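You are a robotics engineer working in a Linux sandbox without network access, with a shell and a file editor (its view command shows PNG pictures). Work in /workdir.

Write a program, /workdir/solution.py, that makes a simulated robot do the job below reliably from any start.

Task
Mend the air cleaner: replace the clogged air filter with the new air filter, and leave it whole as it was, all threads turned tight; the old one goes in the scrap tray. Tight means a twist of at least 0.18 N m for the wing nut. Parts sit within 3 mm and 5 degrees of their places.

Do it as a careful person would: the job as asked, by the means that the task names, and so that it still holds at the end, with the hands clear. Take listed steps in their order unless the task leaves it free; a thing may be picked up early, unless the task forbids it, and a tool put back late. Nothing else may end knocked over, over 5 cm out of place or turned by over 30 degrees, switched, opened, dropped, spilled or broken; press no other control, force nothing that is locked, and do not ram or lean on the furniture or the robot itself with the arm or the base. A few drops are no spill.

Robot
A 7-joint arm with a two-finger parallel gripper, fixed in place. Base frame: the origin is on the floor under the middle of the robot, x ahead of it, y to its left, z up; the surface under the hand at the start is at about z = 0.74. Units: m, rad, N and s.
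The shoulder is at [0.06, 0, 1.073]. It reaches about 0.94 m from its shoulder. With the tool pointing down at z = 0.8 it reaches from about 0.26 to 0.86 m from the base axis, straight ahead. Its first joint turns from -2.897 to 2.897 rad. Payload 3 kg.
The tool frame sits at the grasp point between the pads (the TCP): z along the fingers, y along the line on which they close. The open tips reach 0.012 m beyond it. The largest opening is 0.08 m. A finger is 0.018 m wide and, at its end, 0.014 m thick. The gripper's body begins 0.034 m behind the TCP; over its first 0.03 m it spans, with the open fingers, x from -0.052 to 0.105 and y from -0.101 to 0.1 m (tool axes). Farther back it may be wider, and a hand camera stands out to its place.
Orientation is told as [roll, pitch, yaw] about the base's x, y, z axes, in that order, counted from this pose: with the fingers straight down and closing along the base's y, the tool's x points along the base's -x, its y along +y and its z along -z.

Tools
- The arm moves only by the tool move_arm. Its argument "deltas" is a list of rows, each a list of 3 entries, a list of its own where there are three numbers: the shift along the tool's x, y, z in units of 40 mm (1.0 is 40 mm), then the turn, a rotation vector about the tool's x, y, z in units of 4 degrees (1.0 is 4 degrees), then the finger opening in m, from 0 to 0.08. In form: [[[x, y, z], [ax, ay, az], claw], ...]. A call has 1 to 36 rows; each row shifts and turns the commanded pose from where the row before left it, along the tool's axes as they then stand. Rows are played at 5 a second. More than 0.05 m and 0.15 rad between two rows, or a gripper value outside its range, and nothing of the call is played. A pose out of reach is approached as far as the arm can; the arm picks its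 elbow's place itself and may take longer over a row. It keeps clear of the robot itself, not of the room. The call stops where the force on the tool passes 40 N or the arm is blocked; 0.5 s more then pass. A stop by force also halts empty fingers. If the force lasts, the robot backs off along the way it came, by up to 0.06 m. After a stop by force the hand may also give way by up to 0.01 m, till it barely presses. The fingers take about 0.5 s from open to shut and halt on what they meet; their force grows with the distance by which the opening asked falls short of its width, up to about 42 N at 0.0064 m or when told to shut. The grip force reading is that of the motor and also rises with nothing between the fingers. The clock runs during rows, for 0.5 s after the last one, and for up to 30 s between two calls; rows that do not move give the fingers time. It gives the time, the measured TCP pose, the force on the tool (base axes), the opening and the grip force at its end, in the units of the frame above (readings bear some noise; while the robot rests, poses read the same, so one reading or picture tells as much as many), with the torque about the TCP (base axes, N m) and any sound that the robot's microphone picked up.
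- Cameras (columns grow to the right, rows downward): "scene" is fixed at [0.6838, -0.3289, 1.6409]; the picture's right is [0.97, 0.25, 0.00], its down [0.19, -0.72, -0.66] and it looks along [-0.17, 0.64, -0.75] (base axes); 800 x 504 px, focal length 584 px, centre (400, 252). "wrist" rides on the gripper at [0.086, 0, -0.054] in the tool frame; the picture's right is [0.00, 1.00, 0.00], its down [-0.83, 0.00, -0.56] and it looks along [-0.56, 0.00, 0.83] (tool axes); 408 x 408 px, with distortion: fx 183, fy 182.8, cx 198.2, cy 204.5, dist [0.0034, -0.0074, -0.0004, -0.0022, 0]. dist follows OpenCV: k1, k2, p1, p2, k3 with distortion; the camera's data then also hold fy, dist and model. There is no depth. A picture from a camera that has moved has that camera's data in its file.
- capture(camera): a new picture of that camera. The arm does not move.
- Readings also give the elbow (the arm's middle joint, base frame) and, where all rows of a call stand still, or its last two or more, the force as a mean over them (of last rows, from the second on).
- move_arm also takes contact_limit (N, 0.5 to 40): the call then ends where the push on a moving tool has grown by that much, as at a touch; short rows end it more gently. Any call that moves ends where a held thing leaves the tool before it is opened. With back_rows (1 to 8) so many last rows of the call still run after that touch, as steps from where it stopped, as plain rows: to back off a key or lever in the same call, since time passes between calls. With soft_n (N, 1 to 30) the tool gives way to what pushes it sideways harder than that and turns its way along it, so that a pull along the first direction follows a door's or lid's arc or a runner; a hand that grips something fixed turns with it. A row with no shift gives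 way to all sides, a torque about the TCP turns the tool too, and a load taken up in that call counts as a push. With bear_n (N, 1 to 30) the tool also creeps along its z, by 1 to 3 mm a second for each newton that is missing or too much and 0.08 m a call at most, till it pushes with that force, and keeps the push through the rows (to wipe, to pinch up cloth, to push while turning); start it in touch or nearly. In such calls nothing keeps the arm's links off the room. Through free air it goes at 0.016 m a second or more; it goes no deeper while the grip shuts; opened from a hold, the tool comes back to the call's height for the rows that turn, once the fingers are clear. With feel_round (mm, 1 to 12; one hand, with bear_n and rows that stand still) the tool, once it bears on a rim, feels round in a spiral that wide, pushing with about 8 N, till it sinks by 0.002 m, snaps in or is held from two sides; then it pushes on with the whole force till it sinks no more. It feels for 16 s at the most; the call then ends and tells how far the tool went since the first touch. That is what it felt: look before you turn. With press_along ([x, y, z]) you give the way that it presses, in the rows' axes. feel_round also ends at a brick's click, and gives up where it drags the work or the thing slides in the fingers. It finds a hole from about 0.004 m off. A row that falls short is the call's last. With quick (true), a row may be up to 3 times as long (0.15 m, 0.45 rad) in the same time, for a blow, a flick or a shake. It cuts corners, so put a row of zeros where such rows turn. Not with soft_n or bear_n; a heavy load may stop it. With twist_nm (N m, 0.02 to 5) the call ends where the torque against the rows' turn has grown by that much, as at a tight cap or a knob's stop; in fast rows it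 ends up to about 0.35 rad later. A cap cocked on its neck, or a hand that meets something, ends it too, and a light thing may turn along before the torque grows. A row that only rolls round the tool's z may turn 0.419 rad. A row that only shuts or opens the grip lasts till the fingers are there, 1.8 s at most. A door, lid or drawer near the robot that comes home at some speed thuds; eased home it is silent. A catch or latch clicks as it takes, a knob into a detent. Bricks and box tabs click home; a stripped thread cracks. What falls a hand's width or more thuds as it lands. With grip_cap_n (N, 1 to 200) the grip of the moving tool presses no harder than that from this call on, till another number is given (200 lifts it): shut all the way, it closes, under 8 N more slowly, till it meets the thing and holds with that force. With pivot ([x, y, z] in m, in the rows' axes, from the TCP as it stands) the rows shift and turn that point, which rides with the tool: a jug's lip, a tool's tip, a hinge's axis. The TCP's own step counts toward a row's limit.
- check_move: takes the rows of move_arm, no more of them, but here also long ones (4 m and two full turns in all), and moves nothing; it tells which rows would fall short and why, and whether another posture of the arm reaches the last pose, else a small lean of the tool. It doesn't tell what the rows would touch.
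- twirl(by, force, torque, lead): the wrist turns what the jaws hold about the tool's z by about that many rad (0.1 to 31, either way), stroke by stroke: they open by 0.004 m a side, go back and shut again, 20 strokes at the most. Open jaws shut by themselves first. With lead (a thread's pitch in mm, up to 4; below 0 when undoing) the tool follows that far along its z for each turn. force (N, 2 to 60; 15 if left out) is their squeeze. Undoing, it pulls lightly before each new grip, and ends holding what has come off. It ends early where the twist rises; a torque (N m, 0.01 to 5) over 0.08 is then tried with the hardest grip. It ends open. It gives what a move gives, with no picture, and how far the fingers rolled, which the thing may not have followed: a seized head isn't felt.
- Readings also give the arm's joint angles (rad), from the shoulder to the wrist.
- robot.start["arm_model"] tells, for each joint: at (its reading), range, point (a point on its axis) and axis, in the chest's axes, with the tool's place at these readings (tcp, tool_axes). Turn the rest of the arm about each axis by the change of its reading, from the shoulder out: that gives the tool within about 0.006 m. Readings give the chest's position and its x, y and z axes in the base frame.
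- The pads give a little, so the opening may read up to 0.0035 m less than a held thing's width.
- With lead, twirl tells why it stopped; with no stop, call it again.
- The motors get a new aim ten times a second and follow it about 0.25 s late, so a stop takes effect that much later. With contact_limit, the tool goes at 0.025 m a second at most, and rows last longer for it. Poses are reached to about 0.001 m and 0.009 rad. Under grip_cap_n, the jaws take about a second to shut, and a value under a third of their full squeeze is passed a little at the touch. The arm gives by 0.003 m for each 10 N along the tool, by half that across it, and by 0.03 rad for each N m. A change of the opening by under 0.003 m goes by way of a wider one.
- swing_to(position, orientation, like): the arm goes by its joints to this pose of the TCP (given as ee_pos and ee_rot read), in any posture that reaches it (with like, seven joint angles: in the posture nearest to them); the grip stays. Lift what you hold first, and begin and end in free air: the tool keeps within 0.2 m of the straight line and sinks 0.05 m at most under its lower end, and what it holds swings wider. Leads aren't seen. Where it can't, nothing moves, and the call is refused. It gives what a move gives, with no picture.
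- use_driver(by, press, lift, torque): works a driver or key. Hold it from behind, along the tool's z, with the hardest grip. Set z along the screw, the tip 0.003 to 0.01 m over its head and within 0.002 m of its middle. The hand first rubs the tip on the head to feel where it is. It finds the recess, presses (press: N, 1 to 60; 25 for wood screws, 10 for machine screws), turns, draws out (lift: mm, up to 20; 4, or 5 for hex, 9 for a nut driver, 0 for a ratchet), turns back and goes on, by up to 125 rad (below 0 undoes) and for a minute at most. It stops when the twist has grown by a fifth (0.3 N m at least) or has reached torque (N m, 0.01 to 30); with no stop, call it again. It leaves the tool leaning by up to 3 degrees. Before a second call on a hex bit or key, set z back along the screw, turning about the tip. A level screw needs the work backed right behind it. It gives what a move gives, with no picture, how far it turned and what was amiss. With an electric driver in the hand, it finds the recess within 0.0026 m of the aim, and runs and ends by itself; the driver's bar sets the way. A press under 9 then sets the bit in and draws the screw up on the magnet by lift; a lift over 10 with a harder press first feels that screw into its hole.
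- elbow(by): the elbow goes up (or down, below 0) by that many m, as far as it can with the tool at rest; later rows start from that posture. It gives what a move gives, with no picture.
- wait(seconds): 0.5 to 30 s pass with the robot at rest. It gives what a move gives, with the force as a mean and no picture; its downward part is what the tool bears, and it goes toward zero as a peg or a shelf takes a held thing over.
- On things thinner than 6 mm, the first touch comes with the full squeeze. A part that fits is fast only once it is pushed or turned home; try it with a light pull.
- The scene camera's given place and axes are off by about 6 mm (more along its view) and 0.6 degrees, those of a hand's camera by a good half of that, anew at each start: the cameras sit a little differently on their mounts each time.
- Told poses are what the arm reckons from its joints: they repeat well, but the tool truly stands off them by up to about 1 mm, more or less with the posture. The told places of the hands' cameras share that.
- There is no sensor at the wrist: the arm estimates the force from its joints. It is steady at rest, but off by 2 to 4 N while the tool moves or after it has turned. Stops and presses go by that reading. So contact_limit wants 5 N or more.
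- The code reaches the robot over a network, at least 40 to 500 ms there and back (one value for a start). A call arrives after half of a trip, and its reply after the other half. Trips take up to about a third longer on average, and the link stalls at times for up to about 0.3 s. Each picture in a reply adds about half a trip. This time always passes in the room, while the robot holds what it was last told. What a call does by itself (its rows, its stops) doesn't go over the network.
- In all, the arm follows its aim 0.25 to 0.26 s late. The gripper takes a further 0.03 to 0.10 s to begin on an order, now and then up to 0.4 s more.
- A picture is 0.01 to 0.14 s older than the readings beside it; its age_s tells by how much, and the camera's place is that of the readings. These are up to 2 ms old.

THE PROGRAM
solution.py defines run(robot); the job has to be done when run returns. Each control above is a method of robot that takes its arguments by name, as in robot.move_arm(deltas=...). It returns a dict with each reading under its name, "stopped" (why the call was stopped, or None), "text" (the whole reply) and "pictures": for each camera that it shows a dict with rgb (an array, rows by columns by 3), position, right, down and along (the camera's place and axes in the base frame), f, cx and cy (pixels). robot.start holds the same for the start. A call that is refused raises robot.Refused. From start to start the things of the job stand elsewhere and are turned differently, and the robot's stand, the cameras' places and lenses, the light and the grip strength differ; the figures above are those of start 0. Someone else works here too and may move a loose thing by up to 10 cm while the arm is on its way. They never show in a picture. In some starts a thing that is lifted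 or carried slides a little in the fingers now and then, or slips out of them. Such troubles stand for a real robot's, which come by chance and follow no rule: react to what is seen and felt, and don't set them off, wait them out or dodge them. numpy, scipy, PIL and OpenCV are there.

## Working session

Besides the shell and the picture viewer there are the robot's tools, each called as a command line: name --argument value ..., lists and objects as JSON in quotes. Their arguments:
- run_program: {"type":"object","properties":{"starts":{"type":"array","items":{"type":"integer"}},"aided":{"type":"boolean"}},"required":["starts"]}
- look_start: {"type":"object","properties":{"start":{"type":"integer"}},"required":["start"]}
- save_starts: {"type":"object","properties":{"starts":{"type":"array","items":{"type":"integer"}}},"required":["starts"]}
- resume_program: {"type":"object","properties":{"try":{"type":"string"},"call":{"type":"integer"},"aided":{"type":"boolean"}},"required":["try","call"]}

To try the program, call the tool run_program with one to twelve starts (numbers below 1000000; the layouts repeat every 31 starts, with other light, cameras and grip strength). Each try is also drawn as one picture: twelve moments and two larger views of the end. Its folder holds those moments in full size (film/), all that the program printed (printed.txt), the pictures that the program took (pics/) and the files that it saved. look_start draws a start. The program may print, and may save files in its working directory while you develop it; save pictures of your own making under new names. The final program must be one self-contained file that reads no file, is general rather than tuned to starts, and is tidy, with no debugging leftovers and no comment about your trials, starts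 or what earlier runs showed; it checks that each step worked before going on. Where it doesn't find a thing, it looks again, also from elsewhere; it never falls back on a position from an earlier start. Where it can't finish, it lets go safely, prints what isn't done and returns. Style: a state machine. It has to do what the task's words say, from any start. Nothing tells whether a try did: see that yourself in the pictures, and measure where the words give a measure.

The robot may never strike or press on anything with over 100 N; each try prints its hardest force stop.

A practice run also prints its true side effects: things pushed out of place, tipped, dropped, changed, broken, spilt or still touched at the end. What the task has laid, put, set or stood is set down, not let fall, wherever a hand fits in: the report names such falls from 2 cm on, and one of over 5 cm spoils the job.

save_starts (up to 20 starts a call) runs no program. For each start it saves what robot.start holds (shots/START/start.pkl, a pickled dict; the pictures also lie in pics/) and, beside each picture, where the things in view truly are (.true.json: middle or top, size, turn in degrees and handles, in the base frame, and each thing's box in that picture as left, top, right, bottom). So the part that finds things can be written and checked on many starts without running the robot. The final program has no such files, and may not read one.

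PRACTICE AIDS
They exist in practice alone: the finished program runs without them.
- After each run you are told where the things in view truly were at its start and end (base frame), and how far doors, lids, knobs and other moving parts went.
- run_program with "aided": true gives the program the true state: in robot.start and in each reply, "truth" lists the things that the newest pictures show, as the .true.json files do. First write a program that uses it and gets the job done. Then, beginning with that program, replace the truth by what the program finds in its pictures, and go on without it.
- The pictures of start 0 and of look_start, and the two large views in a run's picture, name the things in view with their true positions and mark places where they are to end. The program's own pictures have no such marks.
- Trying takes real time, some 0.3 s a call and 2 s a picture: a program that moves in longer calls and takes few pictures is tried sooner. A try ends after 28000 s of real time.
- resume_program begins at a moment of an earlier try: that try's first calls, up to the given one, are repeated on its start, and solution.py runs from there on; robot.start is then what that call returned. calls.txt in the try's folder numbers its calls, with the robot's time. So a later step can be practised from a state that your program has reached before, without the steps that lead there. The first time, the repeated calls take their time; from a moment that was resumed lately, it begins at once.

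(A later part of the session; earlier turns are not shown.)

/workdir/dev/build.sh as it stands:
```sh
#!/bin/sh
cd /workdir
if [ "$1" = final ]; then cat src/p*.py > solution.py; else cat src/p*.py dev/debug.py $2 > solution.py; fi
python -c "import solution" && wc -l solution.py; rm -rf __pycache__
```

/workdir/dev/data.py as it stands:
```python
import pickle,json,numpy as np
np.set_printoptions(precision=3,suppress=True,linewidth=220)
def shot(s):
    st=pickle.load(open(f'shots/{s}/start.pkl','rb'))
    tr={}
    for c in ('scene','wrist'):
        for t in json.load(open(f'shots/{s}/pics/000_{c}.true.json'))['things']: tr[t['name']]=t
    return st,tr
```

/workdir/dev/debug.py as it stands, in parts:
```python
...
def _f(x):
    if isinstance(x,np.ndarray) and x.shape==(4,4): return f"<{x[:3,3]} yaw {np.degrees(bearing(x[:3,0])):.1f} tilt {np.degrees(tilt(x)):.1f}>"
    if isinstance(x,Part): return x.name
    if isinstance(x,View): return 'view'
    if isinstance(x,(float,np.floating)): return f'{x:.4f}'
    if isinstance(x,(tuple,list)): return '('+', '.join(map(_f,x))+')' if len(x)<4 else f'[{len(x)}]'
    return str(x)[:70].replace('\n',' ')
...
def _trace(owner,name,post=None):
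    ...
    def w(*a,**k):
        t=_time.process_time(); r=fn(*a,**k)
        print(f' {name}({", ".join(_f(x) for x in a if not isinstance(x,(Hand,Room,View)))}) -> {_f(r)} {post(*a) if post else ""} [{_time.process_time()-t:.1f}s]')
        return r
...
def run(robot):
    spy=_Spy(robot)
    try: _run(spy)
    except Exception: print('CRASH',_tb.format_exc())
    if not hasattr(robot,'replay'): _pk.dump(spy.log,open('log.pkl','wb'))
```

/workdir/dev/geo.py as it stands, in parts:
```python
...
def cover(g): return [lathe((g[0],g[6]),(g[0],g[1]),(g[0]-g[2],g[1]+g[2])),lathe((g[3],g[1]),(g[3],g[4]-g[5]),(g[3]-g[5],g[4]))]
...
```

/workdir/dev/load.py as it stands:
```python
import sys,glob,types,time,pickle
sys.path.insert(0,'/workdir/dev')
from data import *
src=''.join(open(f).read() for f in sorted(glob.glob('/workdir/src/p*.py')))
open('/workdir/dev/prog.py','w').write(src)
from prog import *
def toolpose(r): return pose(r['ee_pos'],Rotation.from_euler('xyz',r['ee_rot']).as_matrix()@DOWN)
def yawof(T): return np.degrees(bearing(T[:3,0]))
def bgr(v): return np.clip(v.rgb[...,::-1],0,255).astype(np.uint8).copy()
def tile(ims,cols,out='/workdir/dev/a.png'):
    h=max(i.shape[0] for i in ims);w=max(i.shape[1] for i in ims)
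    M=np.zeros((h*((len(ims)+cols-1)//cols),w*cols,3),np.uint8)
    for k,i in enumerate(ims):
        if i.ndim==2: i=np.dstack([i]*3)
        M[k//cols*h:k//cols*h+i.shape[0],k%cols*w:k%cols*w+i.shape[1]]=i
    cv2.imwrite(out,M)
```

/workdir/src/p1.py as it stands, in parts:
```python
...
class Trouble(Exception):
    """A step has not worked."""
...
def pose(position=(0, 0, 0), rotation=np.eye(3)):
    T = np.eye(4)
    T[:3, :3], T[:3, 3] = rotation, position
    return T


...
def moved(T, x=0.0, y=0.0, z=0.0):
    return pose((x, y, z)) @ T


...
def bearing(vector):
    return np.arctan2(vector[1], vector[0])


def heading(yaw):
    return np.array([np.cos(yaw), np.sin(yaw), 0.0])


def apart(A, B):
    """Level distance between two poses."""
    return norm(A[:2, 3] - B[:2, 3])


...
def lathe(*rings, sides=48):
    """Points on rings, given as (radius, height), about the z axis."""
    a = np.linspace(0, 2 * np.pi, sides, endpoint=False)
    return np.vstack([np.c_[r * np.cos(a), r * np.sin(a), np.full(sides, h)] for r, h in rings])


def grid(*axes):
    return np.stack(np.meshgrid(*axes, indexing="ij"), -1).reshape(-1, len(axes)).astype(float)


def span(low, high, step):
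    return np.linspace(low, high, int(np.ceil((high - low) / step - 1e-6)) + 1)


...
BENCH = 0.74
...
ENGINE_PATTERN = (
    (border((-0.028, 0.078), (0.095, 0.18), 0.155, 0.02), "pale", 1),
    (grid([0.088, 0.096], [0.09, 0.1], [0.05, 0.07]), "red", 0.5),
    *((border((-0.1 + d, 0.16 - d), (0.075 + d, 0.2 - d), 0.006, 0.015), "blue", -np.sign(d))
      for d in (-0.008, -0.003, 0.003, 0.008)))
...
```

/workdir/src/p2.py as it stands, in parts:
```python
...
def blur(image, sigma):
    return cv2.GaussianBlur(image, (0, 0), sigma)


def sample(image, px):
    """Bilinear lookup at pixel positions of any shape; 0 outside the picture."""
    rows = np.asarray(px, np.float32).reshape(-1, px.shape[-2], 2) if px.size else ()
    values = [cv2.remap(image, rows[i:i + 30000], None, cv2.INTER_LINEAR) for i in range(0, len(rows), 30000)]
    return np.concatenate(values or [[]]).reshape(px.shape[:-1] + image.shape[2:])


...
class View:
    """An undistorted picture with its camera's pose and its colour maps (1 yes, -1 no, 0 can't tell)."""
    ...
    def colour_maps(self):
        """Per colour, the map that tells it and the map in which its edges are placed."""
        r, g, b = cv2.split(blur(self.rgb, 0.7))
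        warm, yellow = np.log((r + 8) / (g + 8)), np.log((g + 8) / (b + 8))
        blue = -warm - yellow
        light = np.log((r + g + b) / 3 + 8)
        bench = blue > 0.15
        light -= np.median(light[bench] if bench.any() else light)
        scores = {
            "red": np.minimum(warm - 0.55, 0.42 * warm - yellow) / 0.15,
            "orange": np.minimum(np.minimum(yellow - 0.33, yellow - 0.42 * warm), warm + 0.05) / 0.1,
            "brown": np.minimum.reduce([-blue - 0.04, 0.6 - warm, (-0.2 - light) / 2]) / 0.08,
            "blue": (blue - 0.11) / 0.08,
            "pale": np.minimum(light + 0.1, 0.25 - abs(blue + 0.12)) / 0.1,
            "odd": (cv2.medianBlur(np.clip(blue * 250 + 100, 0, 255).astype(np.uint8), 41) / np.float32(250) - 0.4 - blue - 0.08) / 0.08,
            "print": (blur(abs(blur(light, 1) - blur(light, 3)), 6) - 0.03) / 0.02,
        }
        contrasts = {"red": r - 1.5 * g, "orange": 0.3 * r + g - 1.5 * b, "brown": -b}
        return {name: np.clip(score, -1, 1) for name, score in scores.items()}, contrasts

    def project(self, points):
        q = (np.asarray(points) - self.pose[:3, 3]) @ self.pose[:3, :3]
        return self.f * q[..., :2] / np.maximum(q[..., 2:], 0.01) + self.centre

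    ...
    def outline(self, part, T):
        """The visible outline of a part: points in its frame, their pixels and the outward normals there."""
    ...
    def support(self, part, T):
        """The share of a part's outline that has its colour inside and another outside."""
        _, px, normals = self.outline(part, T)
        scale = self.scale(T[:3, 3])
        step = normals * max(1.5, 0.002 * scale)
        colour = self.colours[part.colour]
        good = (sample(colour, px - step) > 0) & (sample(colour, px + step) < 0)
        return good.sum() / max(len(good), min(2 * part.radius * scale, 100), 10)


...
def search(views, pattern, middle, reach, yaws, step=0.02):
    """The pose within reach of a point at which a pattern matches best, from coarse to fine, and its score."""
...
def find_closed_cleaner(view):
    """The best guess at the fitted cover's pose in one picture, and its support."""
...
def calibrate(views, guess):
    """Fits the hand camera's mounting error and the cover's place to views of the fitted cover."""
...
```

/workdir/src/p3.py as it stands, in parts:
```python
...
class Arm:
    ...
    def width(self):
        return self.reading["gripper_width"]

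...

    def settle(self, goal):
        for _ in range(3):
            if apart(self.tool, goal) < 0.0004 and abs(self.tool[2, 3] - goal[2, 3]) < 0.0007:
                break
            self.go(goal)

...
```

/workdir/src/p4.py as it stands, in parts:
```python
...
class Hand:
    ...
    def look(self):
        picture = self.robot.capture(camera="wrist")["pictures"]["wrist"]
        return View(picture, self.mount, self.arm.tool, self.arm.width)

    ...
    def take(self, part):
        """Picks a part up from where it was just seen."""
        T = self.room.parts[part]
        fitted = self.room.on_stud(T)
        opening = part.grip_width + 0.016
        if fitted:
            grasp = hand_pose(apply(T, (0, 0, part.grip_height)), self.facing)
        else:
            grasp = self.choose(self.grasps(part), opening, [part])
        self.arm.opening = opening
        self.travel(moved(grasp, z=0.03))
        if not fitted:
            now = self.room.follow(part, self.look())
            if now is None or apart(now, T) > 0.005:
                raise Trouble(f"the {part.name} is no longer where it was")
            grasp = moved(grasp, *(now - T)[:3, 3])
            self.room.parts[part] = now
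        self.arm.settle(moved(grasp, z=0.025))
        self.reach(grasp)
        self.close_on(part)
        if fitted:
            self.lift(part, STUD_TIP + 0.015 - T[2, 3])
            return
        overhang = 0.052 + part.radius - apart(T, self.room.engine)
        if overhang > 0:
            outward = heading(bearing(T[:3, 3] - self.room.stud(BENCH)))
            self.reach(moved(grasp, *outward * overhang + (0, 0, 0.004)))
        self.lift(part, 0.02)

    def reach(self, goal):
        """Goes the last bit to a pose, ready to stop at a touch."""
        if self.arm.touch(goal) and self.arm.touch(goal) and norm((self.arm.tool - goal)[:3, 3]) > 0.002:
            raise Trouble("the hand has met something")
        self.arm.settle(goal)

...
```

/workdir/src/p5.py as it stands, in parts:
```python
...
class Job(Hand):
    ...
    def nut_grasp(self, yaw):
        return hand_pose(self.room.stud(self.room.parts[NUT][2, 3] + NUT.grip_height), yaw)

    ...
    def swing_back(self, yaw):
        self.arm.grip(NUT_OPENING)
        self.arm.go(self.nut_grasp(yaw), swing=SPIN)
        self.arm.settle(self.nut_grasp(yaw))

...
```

run_program --starts '[0,3]' --aided true

```text
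start 0: the program ran to its end; ended at 505 s after 330 calls; force stops 0; side effects: none; picture: runs/009_start0/film.png
truly, at the start (base frame, m): new air filter middle [0.418, 0.479, 0.766], turned -134.0 degrees; air cleaner cover middle [0.541, 0.276, 0.853], turned -45.0 degrees; wing nut middle [0.541, 0.276, 0.902], turned -45.0 degrees; scrap top [0.742, 0.11, 0.744], turned -45.0 degrees; scrap tray middle [0.742, 0.11, 0.756], turned -45.0 degrees
truly, at the end (base frame, m): new air filter middle [0.418, 0.479, 0.766], turned -134.0 degrees; air cleaner cover middle [0.405, 0.31, 0.778], turned -45.0 degrees; wing nut middle [0.469, 0.15, 0.75], turned 44.0 degrees; clogged air filter middle [0.747, 0.11, 0.77], turned -45.0 degrees; scrap top [0.742, 0.11, 0.744], turned -45.0 degrees; scrap tray middle [0.742, 0.11, 0.756], turned -45.0 degrees; motor oil bottle middle [1.177, 0.276, 0.851], turned -53.0 degrees
.77]y-45.0t0 scrap:[0.742, 0.11, 0.756]y-45.0t0
 find_fitted(clogged filter) -> None  [0.0s]
 find_loose(clogged filter) -> <[0.7476 0.1115 0.744 ] yaw 11.3 tilt 0.0>  [0.2s]
   #320 t492 r12  [0.7849, 0.1532, 0.9006] [-0.002, 0.0, 0.771] F [-0.8, 1.0, -0.9] Mz -0.09 w 0.0795 q7 -0.325
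   #321 pic wrist air:[0.405, 0.31, 0.778]y-45.0t0 wing:[0.469, 0.15, 0.75]y44.0t0 clogged:[0.747, 0.11, 0.77]y-45.0t0 scrap:[0.742, 0.11, 0.756]y-45.0t0 motor:[1.177, 0.276, 0.851]y-53.0t0
 find_fitted(clogged filter) -> None  [0.0s]
 find_loose(clogged filter) -> None  [0.0s]
   #322 t496 r18  [0.5551, 0.43, 1.1002] [0.003, -0.002, 0.78] F [-0.9, 0.3, -0.4] Mz 0.0 w 0.0795 q7 0.131
   #323 pic wrist new:[0.418, 0.479, 0.766]y-134.0t0 air:[0.405, 0.31, 0.778]y-45.0t0 wing:[0.469, 0.15, 0.75]y44.0t0 clogged:[0.747, 0.11, 0.77]y-45.0t0
 find_fitted(clogged filter) -> None  [0.0s]
 find_loose(clogged filter) -> None  [0.1s]
   #324 t499 r8  [0.6831, 0.2743, 1.1003] [0.0, 0.003, 0.773] F [-1.9, -0.6, -0.1] Mz -0.02 w 0.0795 q7 -0.175
   #325 pic wrist new:[0.418, 0.479, 0.766]y-134.0t0 air:[0.405, 0.31, 0.778]y-45.0t0 wing:[0.469, 0.15, 0.75]y44.0t0 clogged:[0.747, 0.11, 0.77]y-45.0t0 scrap:[0.742, 0.11, 0.756]y-45.0t0
 find_fitted(clogged filter) -> None  [0.0s]
 find_loose(clogged filter) -> <[0.7459 0.1101 0.744 ] yaw 10.8 tilt 0.0>  [0.2s]
   #326 t502 r12  [0.7858, 0.1525, 0.9008] [-0.002, 0.002, 0.773] F [-0.4, 0.5, -0.2] Mz -0.15 w 0.0795 q7 -0.333
   #327 pic wrist air:[0.405, 0.31, 0.778]y-45.0t0 wing:[0.469, 0.15, 0.75]y44.0t0 clogged:[0.747, 0.11, 0.77]y-45.0t0 scrap:[0.742, 0.11, 0.756]y-45.0t0 motor:[1.177, 0.276, 0.851]y-53.0t0
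 find_fitted(clogged filter) -> None  [0.0s]
 find_loose(clogged filter) -> None  [0.0s]
   #328 pic scene air:[0.405, 0.31, 0.778]y-45.0t0 wing:[0.469, 0.15, 0.75]y44.0t0 clogged:[0.747, 0.11, 0.77]y-45.0t0 scrap:[0.742, 0.11, 0.756]y-45.0t0 motor:[1.177, 0.276, 0.851]y-53.0t0
 find_fitted(clogged filter) -> None  [0.0s]
 find_loose(clogged filter) -> None  [0.1s]
While trying to put the clogged filter in the scrap tray: the clogged filter can't be found.
   #329 t504 r1  [0.7858, 0.1522, 0.9005] [-0.002, 0.002, 0.773] F [0.3, 0.4, 1.9] Mz -0.03 w 0.0795 q7 -0.333
   #330 t505 r2  [0.7856, 0.1514, 0.9608] [-0.002, 0.002, 0.773] F [-1.6, 0.6, -0.9] Mz 0.01 w 0.0795 q7 -0.346
Not done: put the clogged filter in the scrap tray; fit the new filter; fit the cover; start the wing nut on its thread; tighten the wing nut; check the finished work.

start 3: the program ran to its end; ended at 330 s after 220 calls; force stops 0; side effects: af cover is still touched; picture: runs/009_start3/film.png
truly, at the start (base frame, m): new air filter middle [0.249, 0.578, 0.766], turned -164.0 degrees; air cleaner cover middle [0.137, 0.578, 0.853], turned 0.0 degrees; wing nut middle [0.137, 0.578, 0.902], turned 0.0 degrees; scrap top [0.397, 0.603, 0.744], turned 0.0 degrees
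truly, at the end (base frame, m): new air filter middle [0.138, 0.579, 0.841], turned 151.0 degrees; air cleaner cover middle [0.037, 0.488, 0.889], turned 0.0 degrees; wing nut middle [0.178, 0.437, 0.75], turned 90.0 degrees; clogged air filter middle [0.396, 0.605, 0.77], turned 0.0 degrees; scrap top [0.397, 0.603, 0.744], turned 0.0 degrees; scrap tray middle [0.397, 0.603, 0.756], turned 0.0 degrees
:[0.138, 0.579, 0.841]y151.0t0 air:[0.138, 0.578, 0.955]y0.0t0 wing:[0.178, 0.437, 0.75]y90.0t0 clogged:[0.396, 0.605, 0.77]y0.0t0 scrap:[0.397, 0.603, 0.756]y0.0t0
While trying to fit the cover: the cover sits badly in the hand.
 choose([128], 0.0615) -> <[0.0373 0.4575 0.8138] yaw -89.4 tilt 179.9>  [0.0s]
   #218 t330 r7  [0.0363, 0.4873, 0.9246] [-0.003, 0.002, 1.58] F [1.1, -1.1, -1.5] Mz 0.07 w 0.0451 q7 0.136
   #219 pic wrist new:[0.138, 0.579, 0.841]y151.0t0 air:[0.037, 0.488, 0.889]y0.0t0 wing:[0.178, 0.437, 0.75]y90.0t0 clogged:[0.396, 0.605, 0.77]y0.0t0 scrap:[0.397, 0.603, 0.756]y0.0t0
   #220 pic wrist new:[0.138, 0.579, 0.841]y151.0t0 air:[0.037, 0.488, 0.889]y0.0t0 wing:[0.178, 0.437, 0.75]y90.0t0 clogged:[0.396, 0.605, 0.77]y0.0t0 scrap:[0.397, 0.603, 0.756]y0.0t0
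CRASH Traceback (most recent call last):
  File "solution.py", line 1112, in run
    state = getattr(self, state.name.lower())()
  File "solution.py", line 1156, in w
    t=_time.process_time(); r=fn(*a,**k)
                              ~~^^^^^^^^
  File "solution.py", line 1045, in fit_cover
    return State.START_NUT if self.fit_part(COVER) else State.FIT_COVER
                              ~~~~~~~~~~~~~^^^^^^^
  File "solution.py", line 1037, in fit_part
    self.put_on_stud(SEAT, self.facing)
    ~~~~~~~~~~~~~~~~^^^^^^^^^^^^^^^^^^^
  File "solution.py", line 867, in put_on_stud
    self.check_hold()
    ~~~~~~~~~~~~~~~^^
  File "solution.py", line 1156, in w
    t=_time.process_time(); r=fn(*a,**k)
                              ~~^^^^^^^^
  File "solution.py", line 753, in check_hold
    raise Trouble(f"the {self.held.name} sits badly in the hand")
<run_path>.Trouble: the cover sits badly in the hand

During handling of the above exception, another exception occurred:

Traceback (most recent call last):
  File "solution.py", line 1170, in run
    try: _run(spy)
         ~~~~^^^^^
  File "solution.py", line 1122, in run
    Job(robot).run()
    ~~~~~~~~~~~~~~^^
  File "solution.py", line 1115, in run
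    self.recover()
    ~~~~~~~~~~~~^^
  File "solution.py", line 1102, in recover
    self.park()
    ~~~~~~~~~^^
  File "solution.py", line 838, in park
    self.check_hold()
    ~~~~~~~~~~~~~~~^^
  File "solution.py", line 1156, in w
    t=_time.process_time(); r=fn(*a,**k)
                              ~~^^^^^^^^
  File "solution.py", line 753, in check_hold
    raise Trouble(f"the {self.held.name} sits badly in the hand")
<run_path>.Trouble: the cover sits badly in the hand
```

```bash
cd /workdir && wc -l src/* && cat >> dev/load.py <<'E'
def maps(v):
    o=np.zeros(v.rgb.shape,np.uint8)+90
    for n,c in (('blue',(200,120,40)),('pale',(220,220,220)),('brown',(20,60,20)),('red',(0,0,255)),('orange',(0,200,255))): o[v.colours[n]>0]=c
    o[v.visible==0]//=3
    return o
class Log:
    def __init__(s,name):
        s.name=name; s.L=pickle.load(open(f'/workdir/runs/{name}/log.pkl','rb')); s.mount=np.eye(4)
        s.pics=[i for i,(n,k,o) in enumerate(s.L) if n=='capture']
        s.wrist=[i for i in s.pics if s.L[i][1]['camera']=='wrist']
        for k in range(len(s.wrist)-5):
            if abs(s.reading(s.wrist[k+1])['ee_pos'][2]-0.95)<.005: break
        V=[s.view(i) for i in s.wrist[k:k+6]]
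        s.mount,s.cover=calibrate(V,find_closed_cleaner(V[0])[0])
        s.engine,_=search(V[:2],ENGINE_PATTERN,(*s.cover[:2,3],BENCH),0,span(-np.pi,np.pi,0.05))
    def reading(s,i):
        while 'ee_pos' not in s.L[i][2]: i-=1
        return s.L[i][2]
    def tool(s,i): return toolpose(s.reading(i))
    def view(s,i):
        c=s.L[i][1]['camera']; p=s.L[i][2]['pictures'][c]
        return View(p) if c=='scene' else View(p,s.mount,s.tool(i),s.reading(i)['gripper_width'])
    def truth(s,i,name):
        for t in s.L[i][2].get('truth',[]):
            if t['name'].startswith(name): return t
def draw(im,v,part,T,c=(0,255,0),k=1,o=(0,0)):
    for p in v.outline(part,T)[1]: cv2.circle(im,tuple(((p-o+.5)*k-.5).round().astype(int)),0 if k<3 else 1,c,-1)
    return im
E
cat > dev/show.py <<'E'
from load import *
ims=[]
for a in sys.argv[1:]:
    if '_' in a: L=Log(a); continue
    v=L.view(int(a)); ims+=[cv2.putText(bgr(v),f'{L.name} {a}',(3,12),0,.45,(0,255,255)),maps(v)]
tile(ims,4)
E
python dev/show.py 009_start0 325 327 009_start3 217 220; grep -v '^   #' runs/009_start3/printed.txt | cut -c1-200 | head -70
```

```text
  174 src/p1.py
  218 src/p2.py
  220 src/p3.py
  262 src/p4.py
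  248 src/p5.py
 1122 total
 find_closed_cleaner() -> (<[0.1383 0.5692 0.815 ] yaw 7.2 tilt 0.0>, 0.9205)  [0.0s]
 find_closed_cleaner() -> (<[0.1374 0.5725 0.815 ] yaw 0.3 tilt 0.0>, 0.6296)  [0.0s]
 search((view), [6], (0.1374, 0.5725, 0.7400), 0, [-3.1416 -3.0917 -3.0419 -2.992  -2.9421 -2.8923 -2.8424 -2.7925 -2.74) -> (<[0.1374 0.5725 0.74  ] yaw 0.6 tilt 0.0>, 0.4836)  [0.0s]
 calibrate([6], <[0.1374 0.5725 0.815 ] yaw 0.3 tilt 0.0>) -> (<[-0.      0.001  -0.0029] yaw 0.1 tilt 0.5>, <[0.1373 0.5771 0.815 ] yaw 0.3 tilt 0.0>)  [0.1s]
 search((view, view), [6], (0.1373, 0.5771, 0.7400), 0, [-3.1416 -3.0917 -3.0419 -2.992  -2.9421 -2.8923 -2.8424 -2.7925 -2.74) -> (<[0.1373 0.5771 0.74  ] yaw 0.0 tilt 0.0>, 0.4722)  [0.0s]
 find_cleaner() -> State.FIND_THE_REST ========= [0.5s]
 search((view, view), [5], [0.1373 0.5771 0.74  ], 0.6000, [-1.2 -1.1 -1.  -0.9 -0.8 -0.7 -0.6 -0.5 -0.4 -0.3 -0.2 -0.1  0.   0.1, 0.0300) -> (<[-0.0836  0.8377  0.74  ] yaw 18.1 tilt 0.0>, 0.5973)  [
 find_loose(new filter) -> <[0.2498 0.5791 0.74  ] yaw -12.6 tilt 0.0>  [0.1s]
 search((view), [5], [0.1373 0.5771 0.74  ], 0.5000, [0.     0.2636 0.5273 0.7909 1.0545 1.3182 1.5818 1.8455 2.1091 2.3727) -> (<[0.3958 0.6038 0.74  ] yaw 0.0 tilt 0.0>, 0.7906)  [0.3s]
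 search((view), [5], [0.1373 0.5771 0.74  ], 0.5000, [0.     0.2636 0.5273 0.7909 1.0545 1.3182 1.5818 1.8455 2.1091 2.3727) -> (<[0.3958 0.6038 0.74  ] yaw 0.0 tilt 0.0>, 0.7906)  [0.2s]
 find_the_rest() -> State.REMOVE_NUT ========= [1.3s]
 search((view), [5], [0.1373 0.5771 0.892 ], 0.0010, [0.     0.0499 0.0997 0.1496 0.1995 0.2493 0.2992 0.3491 0.3989 0.4488, 0.0010) -> (<[0.1376 0.5768 0.892 ] yaw -0.2 tilt 0.0>, 0.9380)  [0.0s]
 find_fitted(wing nut) -> <[0.1373 0.5771 0.892 ] yaw -0.2 tilt 0.0>  [0.0s]
 lift(wing nut, 0.0100) -> None <[-0.0002 -0.      0.0151] yaw 180.0 tilt 179.9> [0.0s]
 choose([128], 0.0285) -> <[0.1773 0.437  0.7551] yaw -89.4 tilt 179.9>  [0.0s]
 check_hold() -> None <[-0.0002 -0.      0.0151] yaw 180.0 tilt 179.9> [0.0s]
 lower(<[0.1773 0.437  0.7551] yaw -89.4 tilt 179.9>) -> 0.0004  [0.0s]
 remove_nut() -> State.REMOVE_NUT ========= [0.5s]
 search((view), [5], [0.1373 0.5771 0.897 ], 0.0010, [0.     0.0499 0.0997 0.1496 0.1995 0.2493 0.2992 0.3491 0.3989 0.4488, 0.0010) -> (<[0.135  0.5749 0.897 ] yaw -3.5 tilt 0.0>, 0.0000)  [0.0s]
 find_fitted(wing nut) -> None  [0.0s]
 search((view), [5], [0.1777 0.437  0.74  ], 0.0200, [0.     0.1496 0.2992 0.4488 0.5984 0.748  0.8976 1.0472 1.1968 1.3464, 0.0020) -> (<[0.1779 0.4364 0.74  ] yaw 90.5 tilt 0.0>, 0.9244)  [0.1s]
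 find_loose(wing nut) -> <[0.1779 0.4364 0.74  ] yaw 90.5 tilt 0.0>  [0.1s]
 remove_nut() -> State.REMOVE_COVER ========= [0.1s]
 find_loose(new filter) -> <[0.2496 0.5788 0.74  ] yaw -12.6 tilt 0.0>  [0.1s]
 search((view), [5], [0.1373 0.5771 0.74  ], 0.5000, [0.     0.2636 0.5273 0.7909 1.0545 1.3182 1.5818 1.8455 2.1091 2.3727) -> (<[0.3958 0.6025 0.74  ] yaw 0.0 tilt 0.0>, 0.7792)  [0.3s]
 find_fitted(cover) -> <[0.1373 0.5771 0.815 ] yaw 0.0 tilt 0.0>  [0.0s]
 lift(cover, 0.1010) -> None <[-0.0005  0.      0.074 ] yaw 180.0 tilt 179.8> [0.0s]
 choose([128], 0.0615) -> <[-0.0027  0.5369  0.814 ] yaw -89.4 tilt 179.8>  [0.0s]
 check_hold() -> None <[-0.0004  0.      0.0739] yaw -180.0 tilt 179.6> [0.0s]
 lower(<[-0.0027  0.5372  0.8139] yaw -89.4 tilt 179.6>) -> 0.0003  [0.0s]
 remove_cover() -> State.REMOVE_COVER ========= [0.5s]
 find_loose(new filter) -> <[0.25   0.5792 0.74  ] yaw -13.0 tilt 0.0>  [0.1s]
 find_loose(cover) -> <[-0.0034  0.5395  0.74  ] yaw 10.7 tilt 0.0>  [0.1s]
 search((view), [5], [0.1373 0.5771 0.74  ], 0.5000, [0.     0.2636 0.5273 0.7909 1.0545 1.3182 1.5818 1.8455 2.1091 2.3727) -> (<[0.3945 0.6038 0.74  ] yaw 0.0 tilt 0.0>, 0.7957)  [0.3s]
 find_fitted(cover) -> None  [0.0s]
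 find_loose(cover) -> <[-0.0027  0.5377  0.74  ] yaw -0.0 tilt 0.0>  [0.1s]
 remove_cover() -> State.SCRAP_OLD_FILTER ========= [0.8s]
 find_loose(new filter) -> <[0.2498 0.5788 0.74  ] yaw -13.4 tilt 0.0>  [0.1s]
 find_loose(cover) -> <[-0.0036  0.5393  0.74  ] yaw -10.4 tilt 0.0>  [0.1s]
 search((view), [5], [0.1373 0.5771 0.74  ], 0.5000, [0.     0.2636 0.5273 0.7909 1.0545 1.3182 1.5818 1.8455 2.1091 2.3727) -> (<[0.396  0.6025 0.74  ] yaw 0.0 tilt 0.0>, 0.7818)  [0.2s]
 search((view), [5], [0.1373 0.5771 0.74  ], 0.5000, [0.     0.2636 0.5273 0.7909 1.0545 1.3182 1.5818 1.8455 2.1091 2.3727) -> (<[0.396  0.6025 0.74  ] yaw 0.0 tilt 0.0>, 0.7818)  [0.3s]
 find_fitted(clogged filter) -> <[0.1373 0.5771 0.815 ] yaw 0.0 tilt 0.0>  [0.0s]
 lift(clogged filter, 0.1010) -> None <[0.0003 0.     0.054 ] yaw 180.0 tilt 180.0> [0.0s]
 search((view), [5], [0.396  0.6025 0.74  ], 0.1400, [0.     0.2636 0.5273 0.7909 1.0545 1.3182 1.5818 1.8455 2.1091 2.3727) -> (<[0.396  0.6038 0.74  ] yaw 0.4 tilt 0.0>, 0.8583)  [0.0s]
 choose([400], 0.0715) -> <[0.396  0.6041 0.798 ] yaw -89.4 tilt 180.0>  [0.0s]
 lower(<[0.396  0.6041 0.798 ] yaw -89.4 tilt 180.0>) -> -0.0002  [0.0s]
 scrap_old_filter() -> State.SCRAP_OLD_FILTER ========= [0.9s]
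 find_loose(new filter) -> <[0.2496 0.5788 0.74  ] yaw -13.2 tilt 0.0>  [0.1s]
 find_loose(cover) -> <[-0.0036  0.5396  0.74  ] yaw -9.4 tilt 0.0>  [0.1s]
 search((view), [5], [0.1373 0.5771 0.74  ], 0.5000, [0.     0.2636 0.5273 0.7909 1.0545 1.3182 1.5818 1.8455 2.1091 2.3727) -> (<[0.3945 0.6025 0.74  ] yaw 0.0 tilt 0.0>, 0.6962)  [0.2s]
 search((view), [5], [0.1373 0.5771 0.74  ], 0.5000, [0.     0.2636 0.5273 0.7909 1.0545 1.3182 1.5818 1.8455 2.1091 2.3727) -> (<[0.3945 0.6025 0.74  ] yaw 0.0 tilt 0.0>, 0.6962)  [0.2s]
 find_fitted(clogged filter) -> None  [0.0s]
 find_loose(clogged filter) -> <[0.3957 0.6042 0.744 ] yaw -1.4 tilt 0.0>  [0.4s]
 scrap_old_filter() -> State.FIT_NEW_FILTER ========= [1.2s]
 find_fitted(new filter) -> None  [0.0s]
 find_loose(new filter) -> <[0.2493 0.577  0.74  ] yaw 17.0 tilt 0.0>  [0.1s]
 choose([360], 0.0715, (new filter)) -> <[0.2493 0.577  0.7935] yaw -44.4 tilt 180.0>  [0.0s]
 follow(new filter) -> <[0.2496 0.5773 0.74  ] yaw -6.3 tilt 0.0>  [0.0s]
 lift(new filter, 0.0200) -> None <[-0.0005  0.      0.0536] yaw 180.0 tilt 179.9> [0.0s]
 check_hold() -> None <[-0.0008 -0.      0.0539] yaw 180.0 tilt 179.5> [0.0s]
 lower(<[0.1373 0.5758 0.8689] yaw -89.4 tilt 179.5>) -> -0.0005  [0.0s]
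 fit_new_filter() -> State.FIT_NEW_FILTER ========= [0.3s]
 find_fitted(new filter) -> <[0.1373 0.5771 0.815 ] yaw 0.0 tilt 0.0>  [0.0s]
 fit_new_filter() -> State.FIT_COVER ========= [0.0s]
 find_fitted(cover) -> None  [0.0s]
 find_loose(cover) -> <[-0.0029  0.5375  0.74  ] yaw -1.4 tilt 0.0>  [0.1s]
 choose([360], 0.0615, (cover)) -> <[-0.0029  0.5375  0.814 ] yaw -89.4 tilt 180.0>  [0.0s]
 follow(cover) -> <[-0.0025  0.5372  0.74  ] yaw 3.3 tilt 0.0>  [0.0s]
 lift(cover, 0.0200) -> None <[0.0003 0.     0.0738] yaw 180.0 tilt 179.9> [0.0s]
While trying to fit the cover: the cover sits badly in the hand.Traceback (most recent call last):
  File "/workdir/dev/show.py", line 4, in <module>
    if '_' in a: L=Log(a); continue
                   ~~~^^^
  File "/workdir/dev/load.py", line 24, in __init__
    s.name=name; s.L=pickle.load(open(f'/workdir/runs/{name}/log.pkl','rb')); s.mount=np.eye(4)
                                 ~~~~^^^^^^^^^^^^^^^^^^^^^^^^^^^^^^^^^^^^^^
FileNotFoundError: [Errno 2] No such file or directory: '/workdir/runs/009_start0/log.pkl'
```

```bash
cd /workdir && ls -la runs/009_start0 runs/009_start3 runs/006_start0; ls runs/009_start0/pics | wc -l; ls runs/009_start3/pics | wc -l; ls runs/009_start3/pics | tail -4; du -sh runs/009_start3; grep -c ' pic ' runs/009_start*/printed.txt; cat runs/009_start3/pics/$(ls runs/009_start3/pics | grep json | tail -1) | head -c 600; tail -3 runs/009_start3/calls.txt
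```

```text
runs/006_start0:
total 17796
drwxr-xr-x  4 agent agent     4096 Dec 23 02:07 .
drwxr-xr-x 15 agent agent     4096 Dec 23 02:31 ..
-rw-r--r--  1 agent agent     5877 Jan  1  1970 calls.txt
drwxr-xr-x  2 agent agent     4096 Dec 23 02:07 film
-rw-r--r--  1 agent agent  1451969 Jan  1  1970 film.png
-rw-r--r--  1 agent agent 16704596 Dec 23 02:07 log.pkl
drwxr-xr-x  2 agent agent     4096 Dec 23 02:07 pics
-rw-r--r--  1 agent agent    26070 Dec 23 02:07 printed.txt
-rw-r--r--  1 agent agent     5233 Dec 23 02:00 solution.py

runs/009_start0:
total 1540
drwxr-xr-x  4 agent agent    4096 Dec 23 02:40 .
drwxr-xr-x 15 agent agent    4096 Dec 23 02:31 ..
-rw-r--r--  1 agent agent    6638 Jan  1  1970 calls.txt
drwxr-xr-x  2 agent agent    4096 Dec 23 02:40 film
-rw-r--r--  1 agent agent 1425307 Jan  1  1970 film.png
drwxr-xr-x  2 agent agent   12288 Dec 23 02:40 pics
-rw-r--r--  1 agent agent   60494 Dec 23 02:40 printed.txt
-rw-r--r--  1 agent agent   54061 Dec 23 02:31 solution.py

runs/009_start3:
total 1452
drwxr-xr-x  4 agent agent    4096 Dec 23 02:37 .
drwxr-xr-x 15 agent agent    4096 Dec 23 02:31 ..
-rw-r--r--  1 agent agent    4404 Jan  1  1970 calls.txt
drwxr-xr-x  2 agent agent    4096 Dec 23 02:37 film
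-rw-r--r--  1 agent agent 1365764 Jan  1  1970 film.png
drwxr-xr-x  2 agent agent    4096 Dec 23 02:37 pics
-rw-r--r--  1 agent agent   35969 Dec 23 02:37 printed.txt
-rw-r--r--  1 agent agent   54061 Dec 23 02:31 solution.py
198
70
256_wrist.json
256_wrist.png
257_wrist.json
257_wrist.png
13M	runs/009_start3
runs/009_start0/printed.txt:97
runs/009_start3/printed.txt:33
{"position": [0.0375, 0.4005, 0.9789], "right": [-1.0, -0.0098, -0.003], "down": [-0.0098, 0.8286, 0.5597], "along": [-0.003, 0.5597, -0.8287], "f": 183.0, "cx": 198.2, "cy": 204.5, "fy": 182.8, "dist": [0.0034, -0.0074, -0.0004, -0.0022, 0], "model": "radial", "age_s": 0.048}218 329.5 s move_arm
219 329.7 s capture
220 330.1 s capture
```

```bash
cd /workdir && python - <<'E'
p='dev/debug.py'; s=open(p).read()
s=s.replace("if not hasattr(robot,'replay'): _pk.dump(spy.log,open('log.pkl','wb'))","""if hasattr(robot,'replay'): return
    for _,_,o in spy.log:
        if 'pictures' in o: o['pictures']={c:{k:v for k,v in p.items() if k!='rgb'} for c,p in o['pictures'].items()}
    _pk.dump(spy.log,open('log.pkl','wb'))""")
s=s.replace("""print(f' {name}({", ".join(_f(x) for x in a if not isinstance(x,(Hand,Room,View)))}) ->""","""if name=='search': a=[n for n,v in globals().items() if v is a[1]]
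        print(f' {name}({", ".join(_f(x) for x in a if not isinstance(x,(Hand,Room,View)))}) ->""")
open(p,'w').write(s)
p='dev/load.py'; s=open(p).read()
s=s.replace("class Log:","""def readlog(name):
    L=pickle.load(open(f'/workdir/runs/{name}/log.pkl','rb'))
    files={c:iter(sorted(glob.glob(f'/workdir/runs/{name}/pics/*_{c}.png'),key=lambda f:int(f.split('/')[-1].split('_')[0]))) for c in ('scene','wrist')}
    for n,k,o in L:
        for c,p in o.get('pictures',{}).items(): p['rgb']=cv2.imread(next(files[c]))[...,::-1].copy()
    return L
class Log:""").replace("s.L=pickle.load(open(f'/workdir/runs/{name}/log.pkl','rb')); s.mount","s.L=readlog(name); s.mount")
open(p,'w').write(s)
E
ls runs/009_start3/pics | head -8; ls runs/009_start0/pics | tail -8
cat > dev/t3.py <<'E'
from load import *
import json
ims=[]
for f in sorted(glob.glob('runs/009_start0/pics/*_wrist.png'))[-2:]+sorted(glob.glob('runs/009_start3/pics/*_wrist.png'))[-3:-1]:
    p=json.load(open(f[:-3]+'json')); p['rgb']=cv2.imread(f)[...,::-1]
    v=View(p,tool=pose((5,5,5)),opening=.08); ims+=[bgr(v),maps(v)]
tile(ims,4)
E
python dev/t3.py; sed -n '/#4[0-9] /p' runs/009_start3/printed.txt | cut -c1-220;  tail -52 runs/009_start3/printed.txt | head -12| cut -c1-220
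```

```text
000_scene.json
000_scene.png
000_wrist.json
000_wrist.png
002_scene.json
002_scene.png
004_wrist.json
004_wrist.png
364_wrist.json
364_wrist.png
366_wrist.json
366_wrist.png
368_wrist.json
368_wrist.png
369_scene.json
369_scene.png
   #40 t60 r1  [0.1369, 0.5779, 0.9087] [0.003, -0.002, -3.122] F [-0.3, -1.9, -2.2] Mz -0.28 w 0.0504 q7 -1.489
   #41 t62 r8  [0.1372, 0.5768, 0.9094] [0.004, 0.002, 0.003] F [3.3, -0.9, -0.4] Mz -0.13 w 0.0504 q7 1.496
   #42 t63 r1  [0.1368, 0.5768, 0.908] [0.004, 0.002, 0.005] F [3.4, -1.1, 1.0] Mz -0.02 w 0.0504 q7 1.494
   #43 t64 r1  [0.137, 0.5765, 0.908] [-0.006, -0.002, 0.012] F [2.4, -0.3, -0.1] Mz -0.1 w 0.0504 q7 1.492
   #44 t65 r1  [0.137, 0.5766, 0.9081] [-0.004, -0.002, 0.012] F [2.2, -0.6, -0.1] Mz -0.08 w 0.0504 q7 1.492
   #45 t66 r1 {'grip_cap_n': 200} [0.1375, 0.5778, 0.9082] [-0.004, -0.002, 0.012] F [2.7, 1.5, -0.3] Mz -0.22 w 0.0123 q7 1.492
   #46 t68 r8  [0.1363, 0.5778, 0.9088] [-0.004, 0.0, -3.135] F [-3.7, -1.5, -0.4] Mz -0.16 w 0.0123 q7 -1.47
   #47 t69 r1  [0.1363, 0.5778, 0.9088] [-0.002, -0.001, -3.133] F [-3.7, 1.7, -7.6] Mz -0.21 w 0.0123 q7 -1.471
   #48 t70 r1  [0.1363, 0.5778, 0.9088] [-0.002, -0.001, -3.133] F [-3.9, 1.0, -5.2] Mz -0.14 w 0.0123 q7 -1.471
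   #49 t72 r1  [0.1363, 0.5778, 0.9088] [-0.002, -0.001, -3.133] F [-1.5, -1.3, -2.8] Mz -0.1 w 0.0504 q7 -1.471
While trying to fit the cover: the cover sits badly in the hand.
 choose([128], 0.0615) -> <[0.0373 0.4575 0.8138] yaw -89.4 tilt 179.9>  [0.0s]
   #218 t330 r7  [0.0363, 0.4873, 0.9246] [-0.003, 0.002, 1.58] F [1.1, -1.1, -1.5] Mz 0.07 w 0.0451 q7 0.136
   #219 pic wrist new:[0.138, 0.579, 0.841]y151.0t0 air:[0.037, 0.488, 0.889]y0.0t0 wing:[0.178, 0.437, 0.75]y90.0t0 clogged:[0.396, 0.605, 0.77]y0.0t0 scrap:[0.397, 0.603, 0.756]y0.0t0
   #220 pic wrist new:[0.138, 0.579, 0.841]y151.0t0 air:[0.037, 0.488, 0.889]y0.0t0 wing:[0.178, 0.437, 0.75]y90.0t0 clogged:[0.396, 0.605, 0.77]y0.0t0 scrap:[0.397, 0.603, 0.756]y0.0t0
CRASH Traceback (most recent call last):
  File "solution.py", line 1112, in run
    state = getattr(self, state.name.lower())()
  File "solution.py", line 1156, in w
    t=_time.process_time(); r=fn(*a,**k)
                              ~~^^^^^^^^
  File "solution.py", line 1045, in fit_cover
```

View /workdir/dev/a.png

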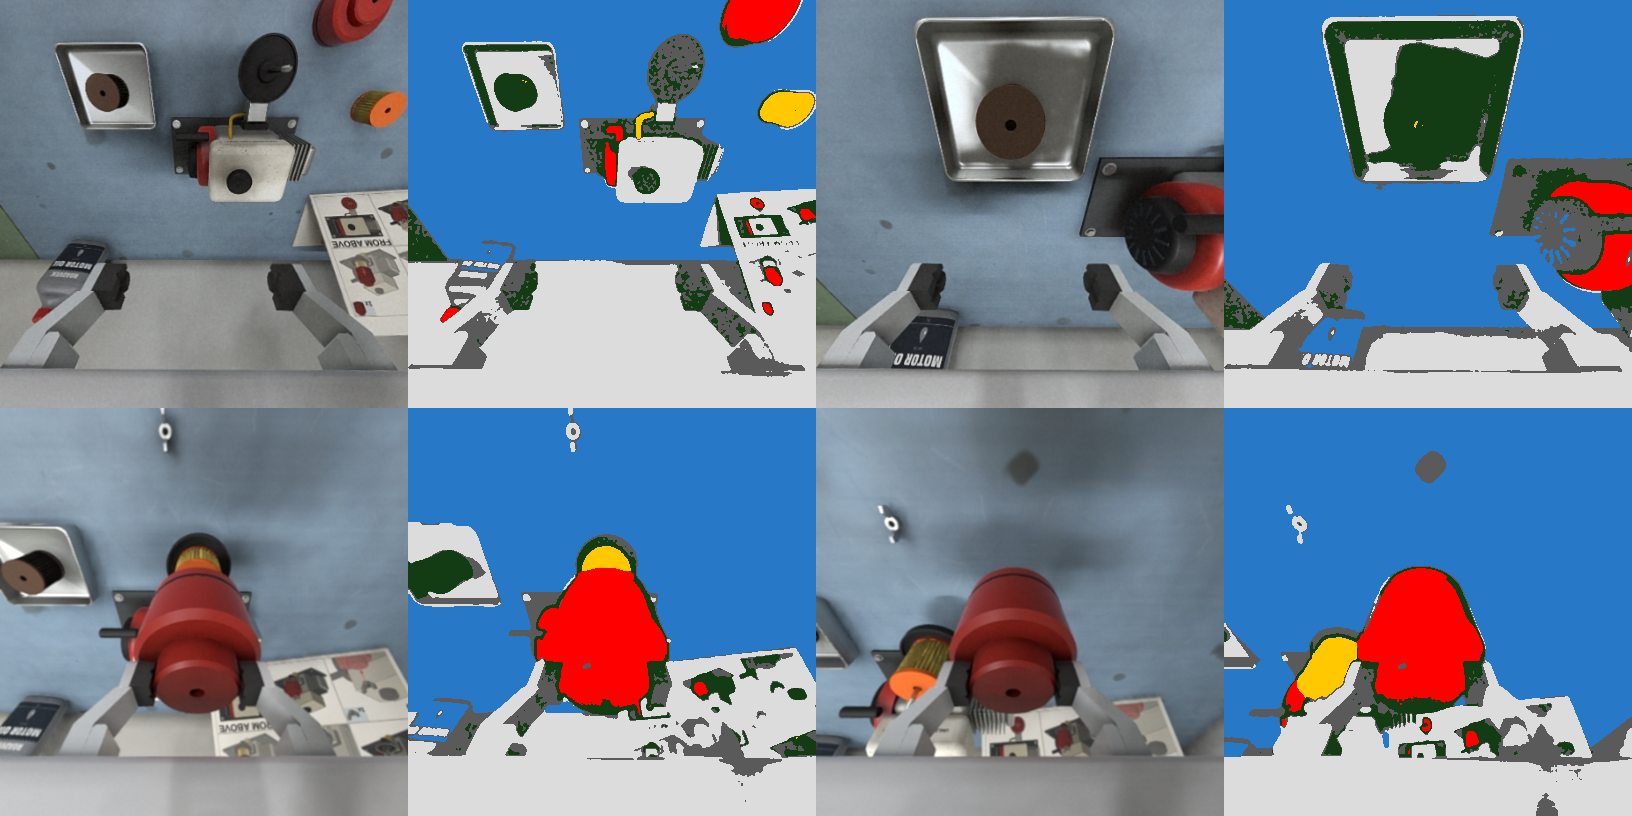

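```bash
cd /workdir && cat > dev/t3.py <<'E'
from load import *
import json
def V(f):
    p=json.load(open(f[:-3]+'json')); p['rgb']=cv2.imread(f)[...,::-1]
    return View(p,tool=pose((5,5,5)),opening=.08)
def uv(v,px):
    r,g,b=cv2.split(blur(v.rgb,.7)); w,y=np.log((r+8)/(g+8)),np.log((g+8)/(b+8)); l=np.log((r+g+b)/3+8); l-=np.median(l[-w-y>.15])
    return [np.percentile(sample(m,px),[10,50,90]) for m in (w,y,l)]
for run,c in (('009_start0',(0.747,0.11)),('009_start3',(0.396,0.605))):
    F=sorted(glob.glob(f'runs/{run}/pics/*_wrist.png'))
    for f in F[19:22]:
        v=V(f); print(f)
        print('  top',*uv(v,v.project(lathe((.012,0),(.02,0))+[*c,.796])))
        print('  tray',*uv(v,v.project(lathe((.05,0),(.06,0))+[*c,.76])))
        a=bearing(v.pose[:3,3]-[*c,0]); print('  side',*uv(v,v.project(np.array([heading(a+d)*.027+[*c,z] for d in np.arange(-.8,.8,.1) for z in (.76,.77)]))))
L=pickle.load(open('runs/006_start0/log.pkl','rb'))
v=View(L[3][2]['pictures']['wrist'],tool=pose((5,5,5)))
print('hand side',*uv(v,grid(span(170,225,3),span(200,235,3))),'top',*uv(v,grid(span(165,235,3),span(260,278,3))))
v=V(F[-2])
for y in (165,175,200,240,270,295,300): print(y,*uv(v,grid(span(185,210,1),[y])))
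E
python dev/t3.py
```

```text
runs/009_start0/pics/188_wrist.png
  top [0. 0. 0.] [0. 0. 0.] [0. 0. 0.]
  tray [-0.005  0.     0.005] [0.    0.024 0.05 ] [-0.179  0.     0.016]
  side [-0.005  0.003  0.008] [0.022 0.032 0.041] [-0.097 -0.052  0.079]
runs/009_start0/pics/199_wrist.png
  top [-0.012  0.     0.016] [0.011 0.057 0.076] [-0.389 -0.308  0.403]
  tray [-0.043 -0.016  0.012] [-0.029  0.013  0.064] [-0.372  0.384  0.626]
  side [-0.006  0.006  0.023] [0.017 0.072 0.087] [-0.406 -0.389  0.195]
runs/009_start0/pics/206_wrist.png
  top [0.221 0.229 0.243] [0.157 0.172 0.187] [-0.53  -0.514 -0.498]
  tray [-0.015 -0.004  0.12 ] [-0.001  0.028  0.103] [-0.523 -0.099  0.281]
  side [0.069 0.089 0.11 ] [0.084 0.108 0.181] [-1.822 -1.622 -1.548]
runs/009_start3/pics/199_wrist.png
  top [0. 0. 0.] [0. 0. 0.] [0. 0. 0.]
  tray [-0.016  0.     0.003] [0.    0.007 0.024] [0.    0.    0.538]
  side [-0.016 -0.012  0.004] [0.012 0.018 0.021] [0.432 0.517 0.539]
runs/009_start3/pics/208_wrist.png
  top [-0.007 -0.003  0.   ] [0.035 0.04  0.046] [-0.238 -0.153 -0.031]
  tray [-0.01  -0.007  0.008] [0.016 0.018 0.026] [-0.034  0.306  0.502]
  side [-0.007 -0.005 -0.002] [0.028 0.032 0.035] [-0.007  0.009  0.057]
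runs/009_start3/pics/215_wrist.png
  top [0.137 0.216 0.224] [0.099 0.158 0.163] [-0.436 -0.427 -0.298]
  tray [-0.017 -0.012  0.037] [0.003 0.02  0.039] [-0.319  0.091  0.54 ]
  side [0.061 0.086 0.122] [0.062 0.08  0.095] [-1.898 -1.774 -1.631]
hand side [0.081 0.106 0.148] [0.091 0.144 0.219] [-1.283 -1.113 -0.91 ] top [0.21  0.236 0.257] [0.165 0.193 0.22 ] [-1.281 -1.221 -1.122]
165 [0.691 0.705 0.729] [-0.012 -0.002  0.01 ] [-0.928 -0.87  -0.709]
175 [0.911 0.957 0.979] [0.016 0.023 0.041] [-0.754 -0.703 -0.609]
200 [0.855 0.916 1.026] [0.044 0.063 0.082] [-0.661 -0.509 -0.448]
240 [1.166 1.199 1.23 ] [0.117 0.136 0.153] [-1.019 -0.89  -0.783]
270 [0.768 0.782 0.796] [0.062 0.074 0.09 ] [-0.751 -0.73  -0.685]
295 [0.502 0.516 0.529] [0.049 0.057 0.069] [-0.788 -0.767 -0.743]
300 [0.484 0.494 0.503] [0.042 0.05  0.06 ] [-0.768 -0.741 -0.731]
```

```bash
cd /workdir && python - <<'E'
def sub(p,*pairs):
    s=open(p).read()
    for a,b in pairs:
        assert s.count(a)==1,(p,a,s.count(a))
        s=s.replace(a,b)
    open(p,'w').write(s)
import inspect
open('dev/ed.py','w').write('''def sub(p,*pairs):
    p='/workdir/src/'+p if '/' not in p else p
    s=open(p).read()
    for a,b in pairs:
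        assert s.count(a)==1,(p,a,s.count(a))
        s=s.replace(a,b)
    open(p,'w').write(s)
''')
sub('src/p2.py',('np.minimum(warm - 0.55, 0.42 * warm - yellow) / 0.15','np.minimum(warm - 0.42, 0.42 * warm - yellow) / 0.12'),
('np.minimum.reduce([-blue - 0.04, 0.6 - warm, (-0.2 - light) / 2]) / 0.08','np.minimum(-blue - 0.12 * light - 0.28, 0.4 - np.maximum(warm, yellow)) / 0.08'),
('max(1.5, 0.002 * scale)','max(2, 0.003 * scale)'))
sub('src/p3.py',('''    def settle(self, goal):
        for _ in range(3):
            if apart(self.tool, goal) < 0.0004 and abs(self.tool[2, 3] - goal[2, 3]) < 0.0007:''','''    def settle(self, goal, within=0.0005):
        for _ in range(3):
            if apart(self.tool, goal) < within and abs(self.tool[2, 3] - goal[2, 3]) < 0.0012:'''))
sub('src/p4.py',('''            raise Trouble("the hand has met something")
        self.arm.settle(goal)''','''            raise Trouble("the hand has met something")
        self.arm.settle(goal, 0.001)'''),('self.arm.settle(moved(grasp, z=0.025))','self.arm.settle(moved(grasp, z=0.03), 0.001)'))
sub('src/p5.py',('self.arm.settle(self.nut_grasp(yaw))','self.arm.settle(self.nut_grasp(yaw), 0.0012)'))
E
dev/build.sh dev
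```

```text
1176 solution.py
```

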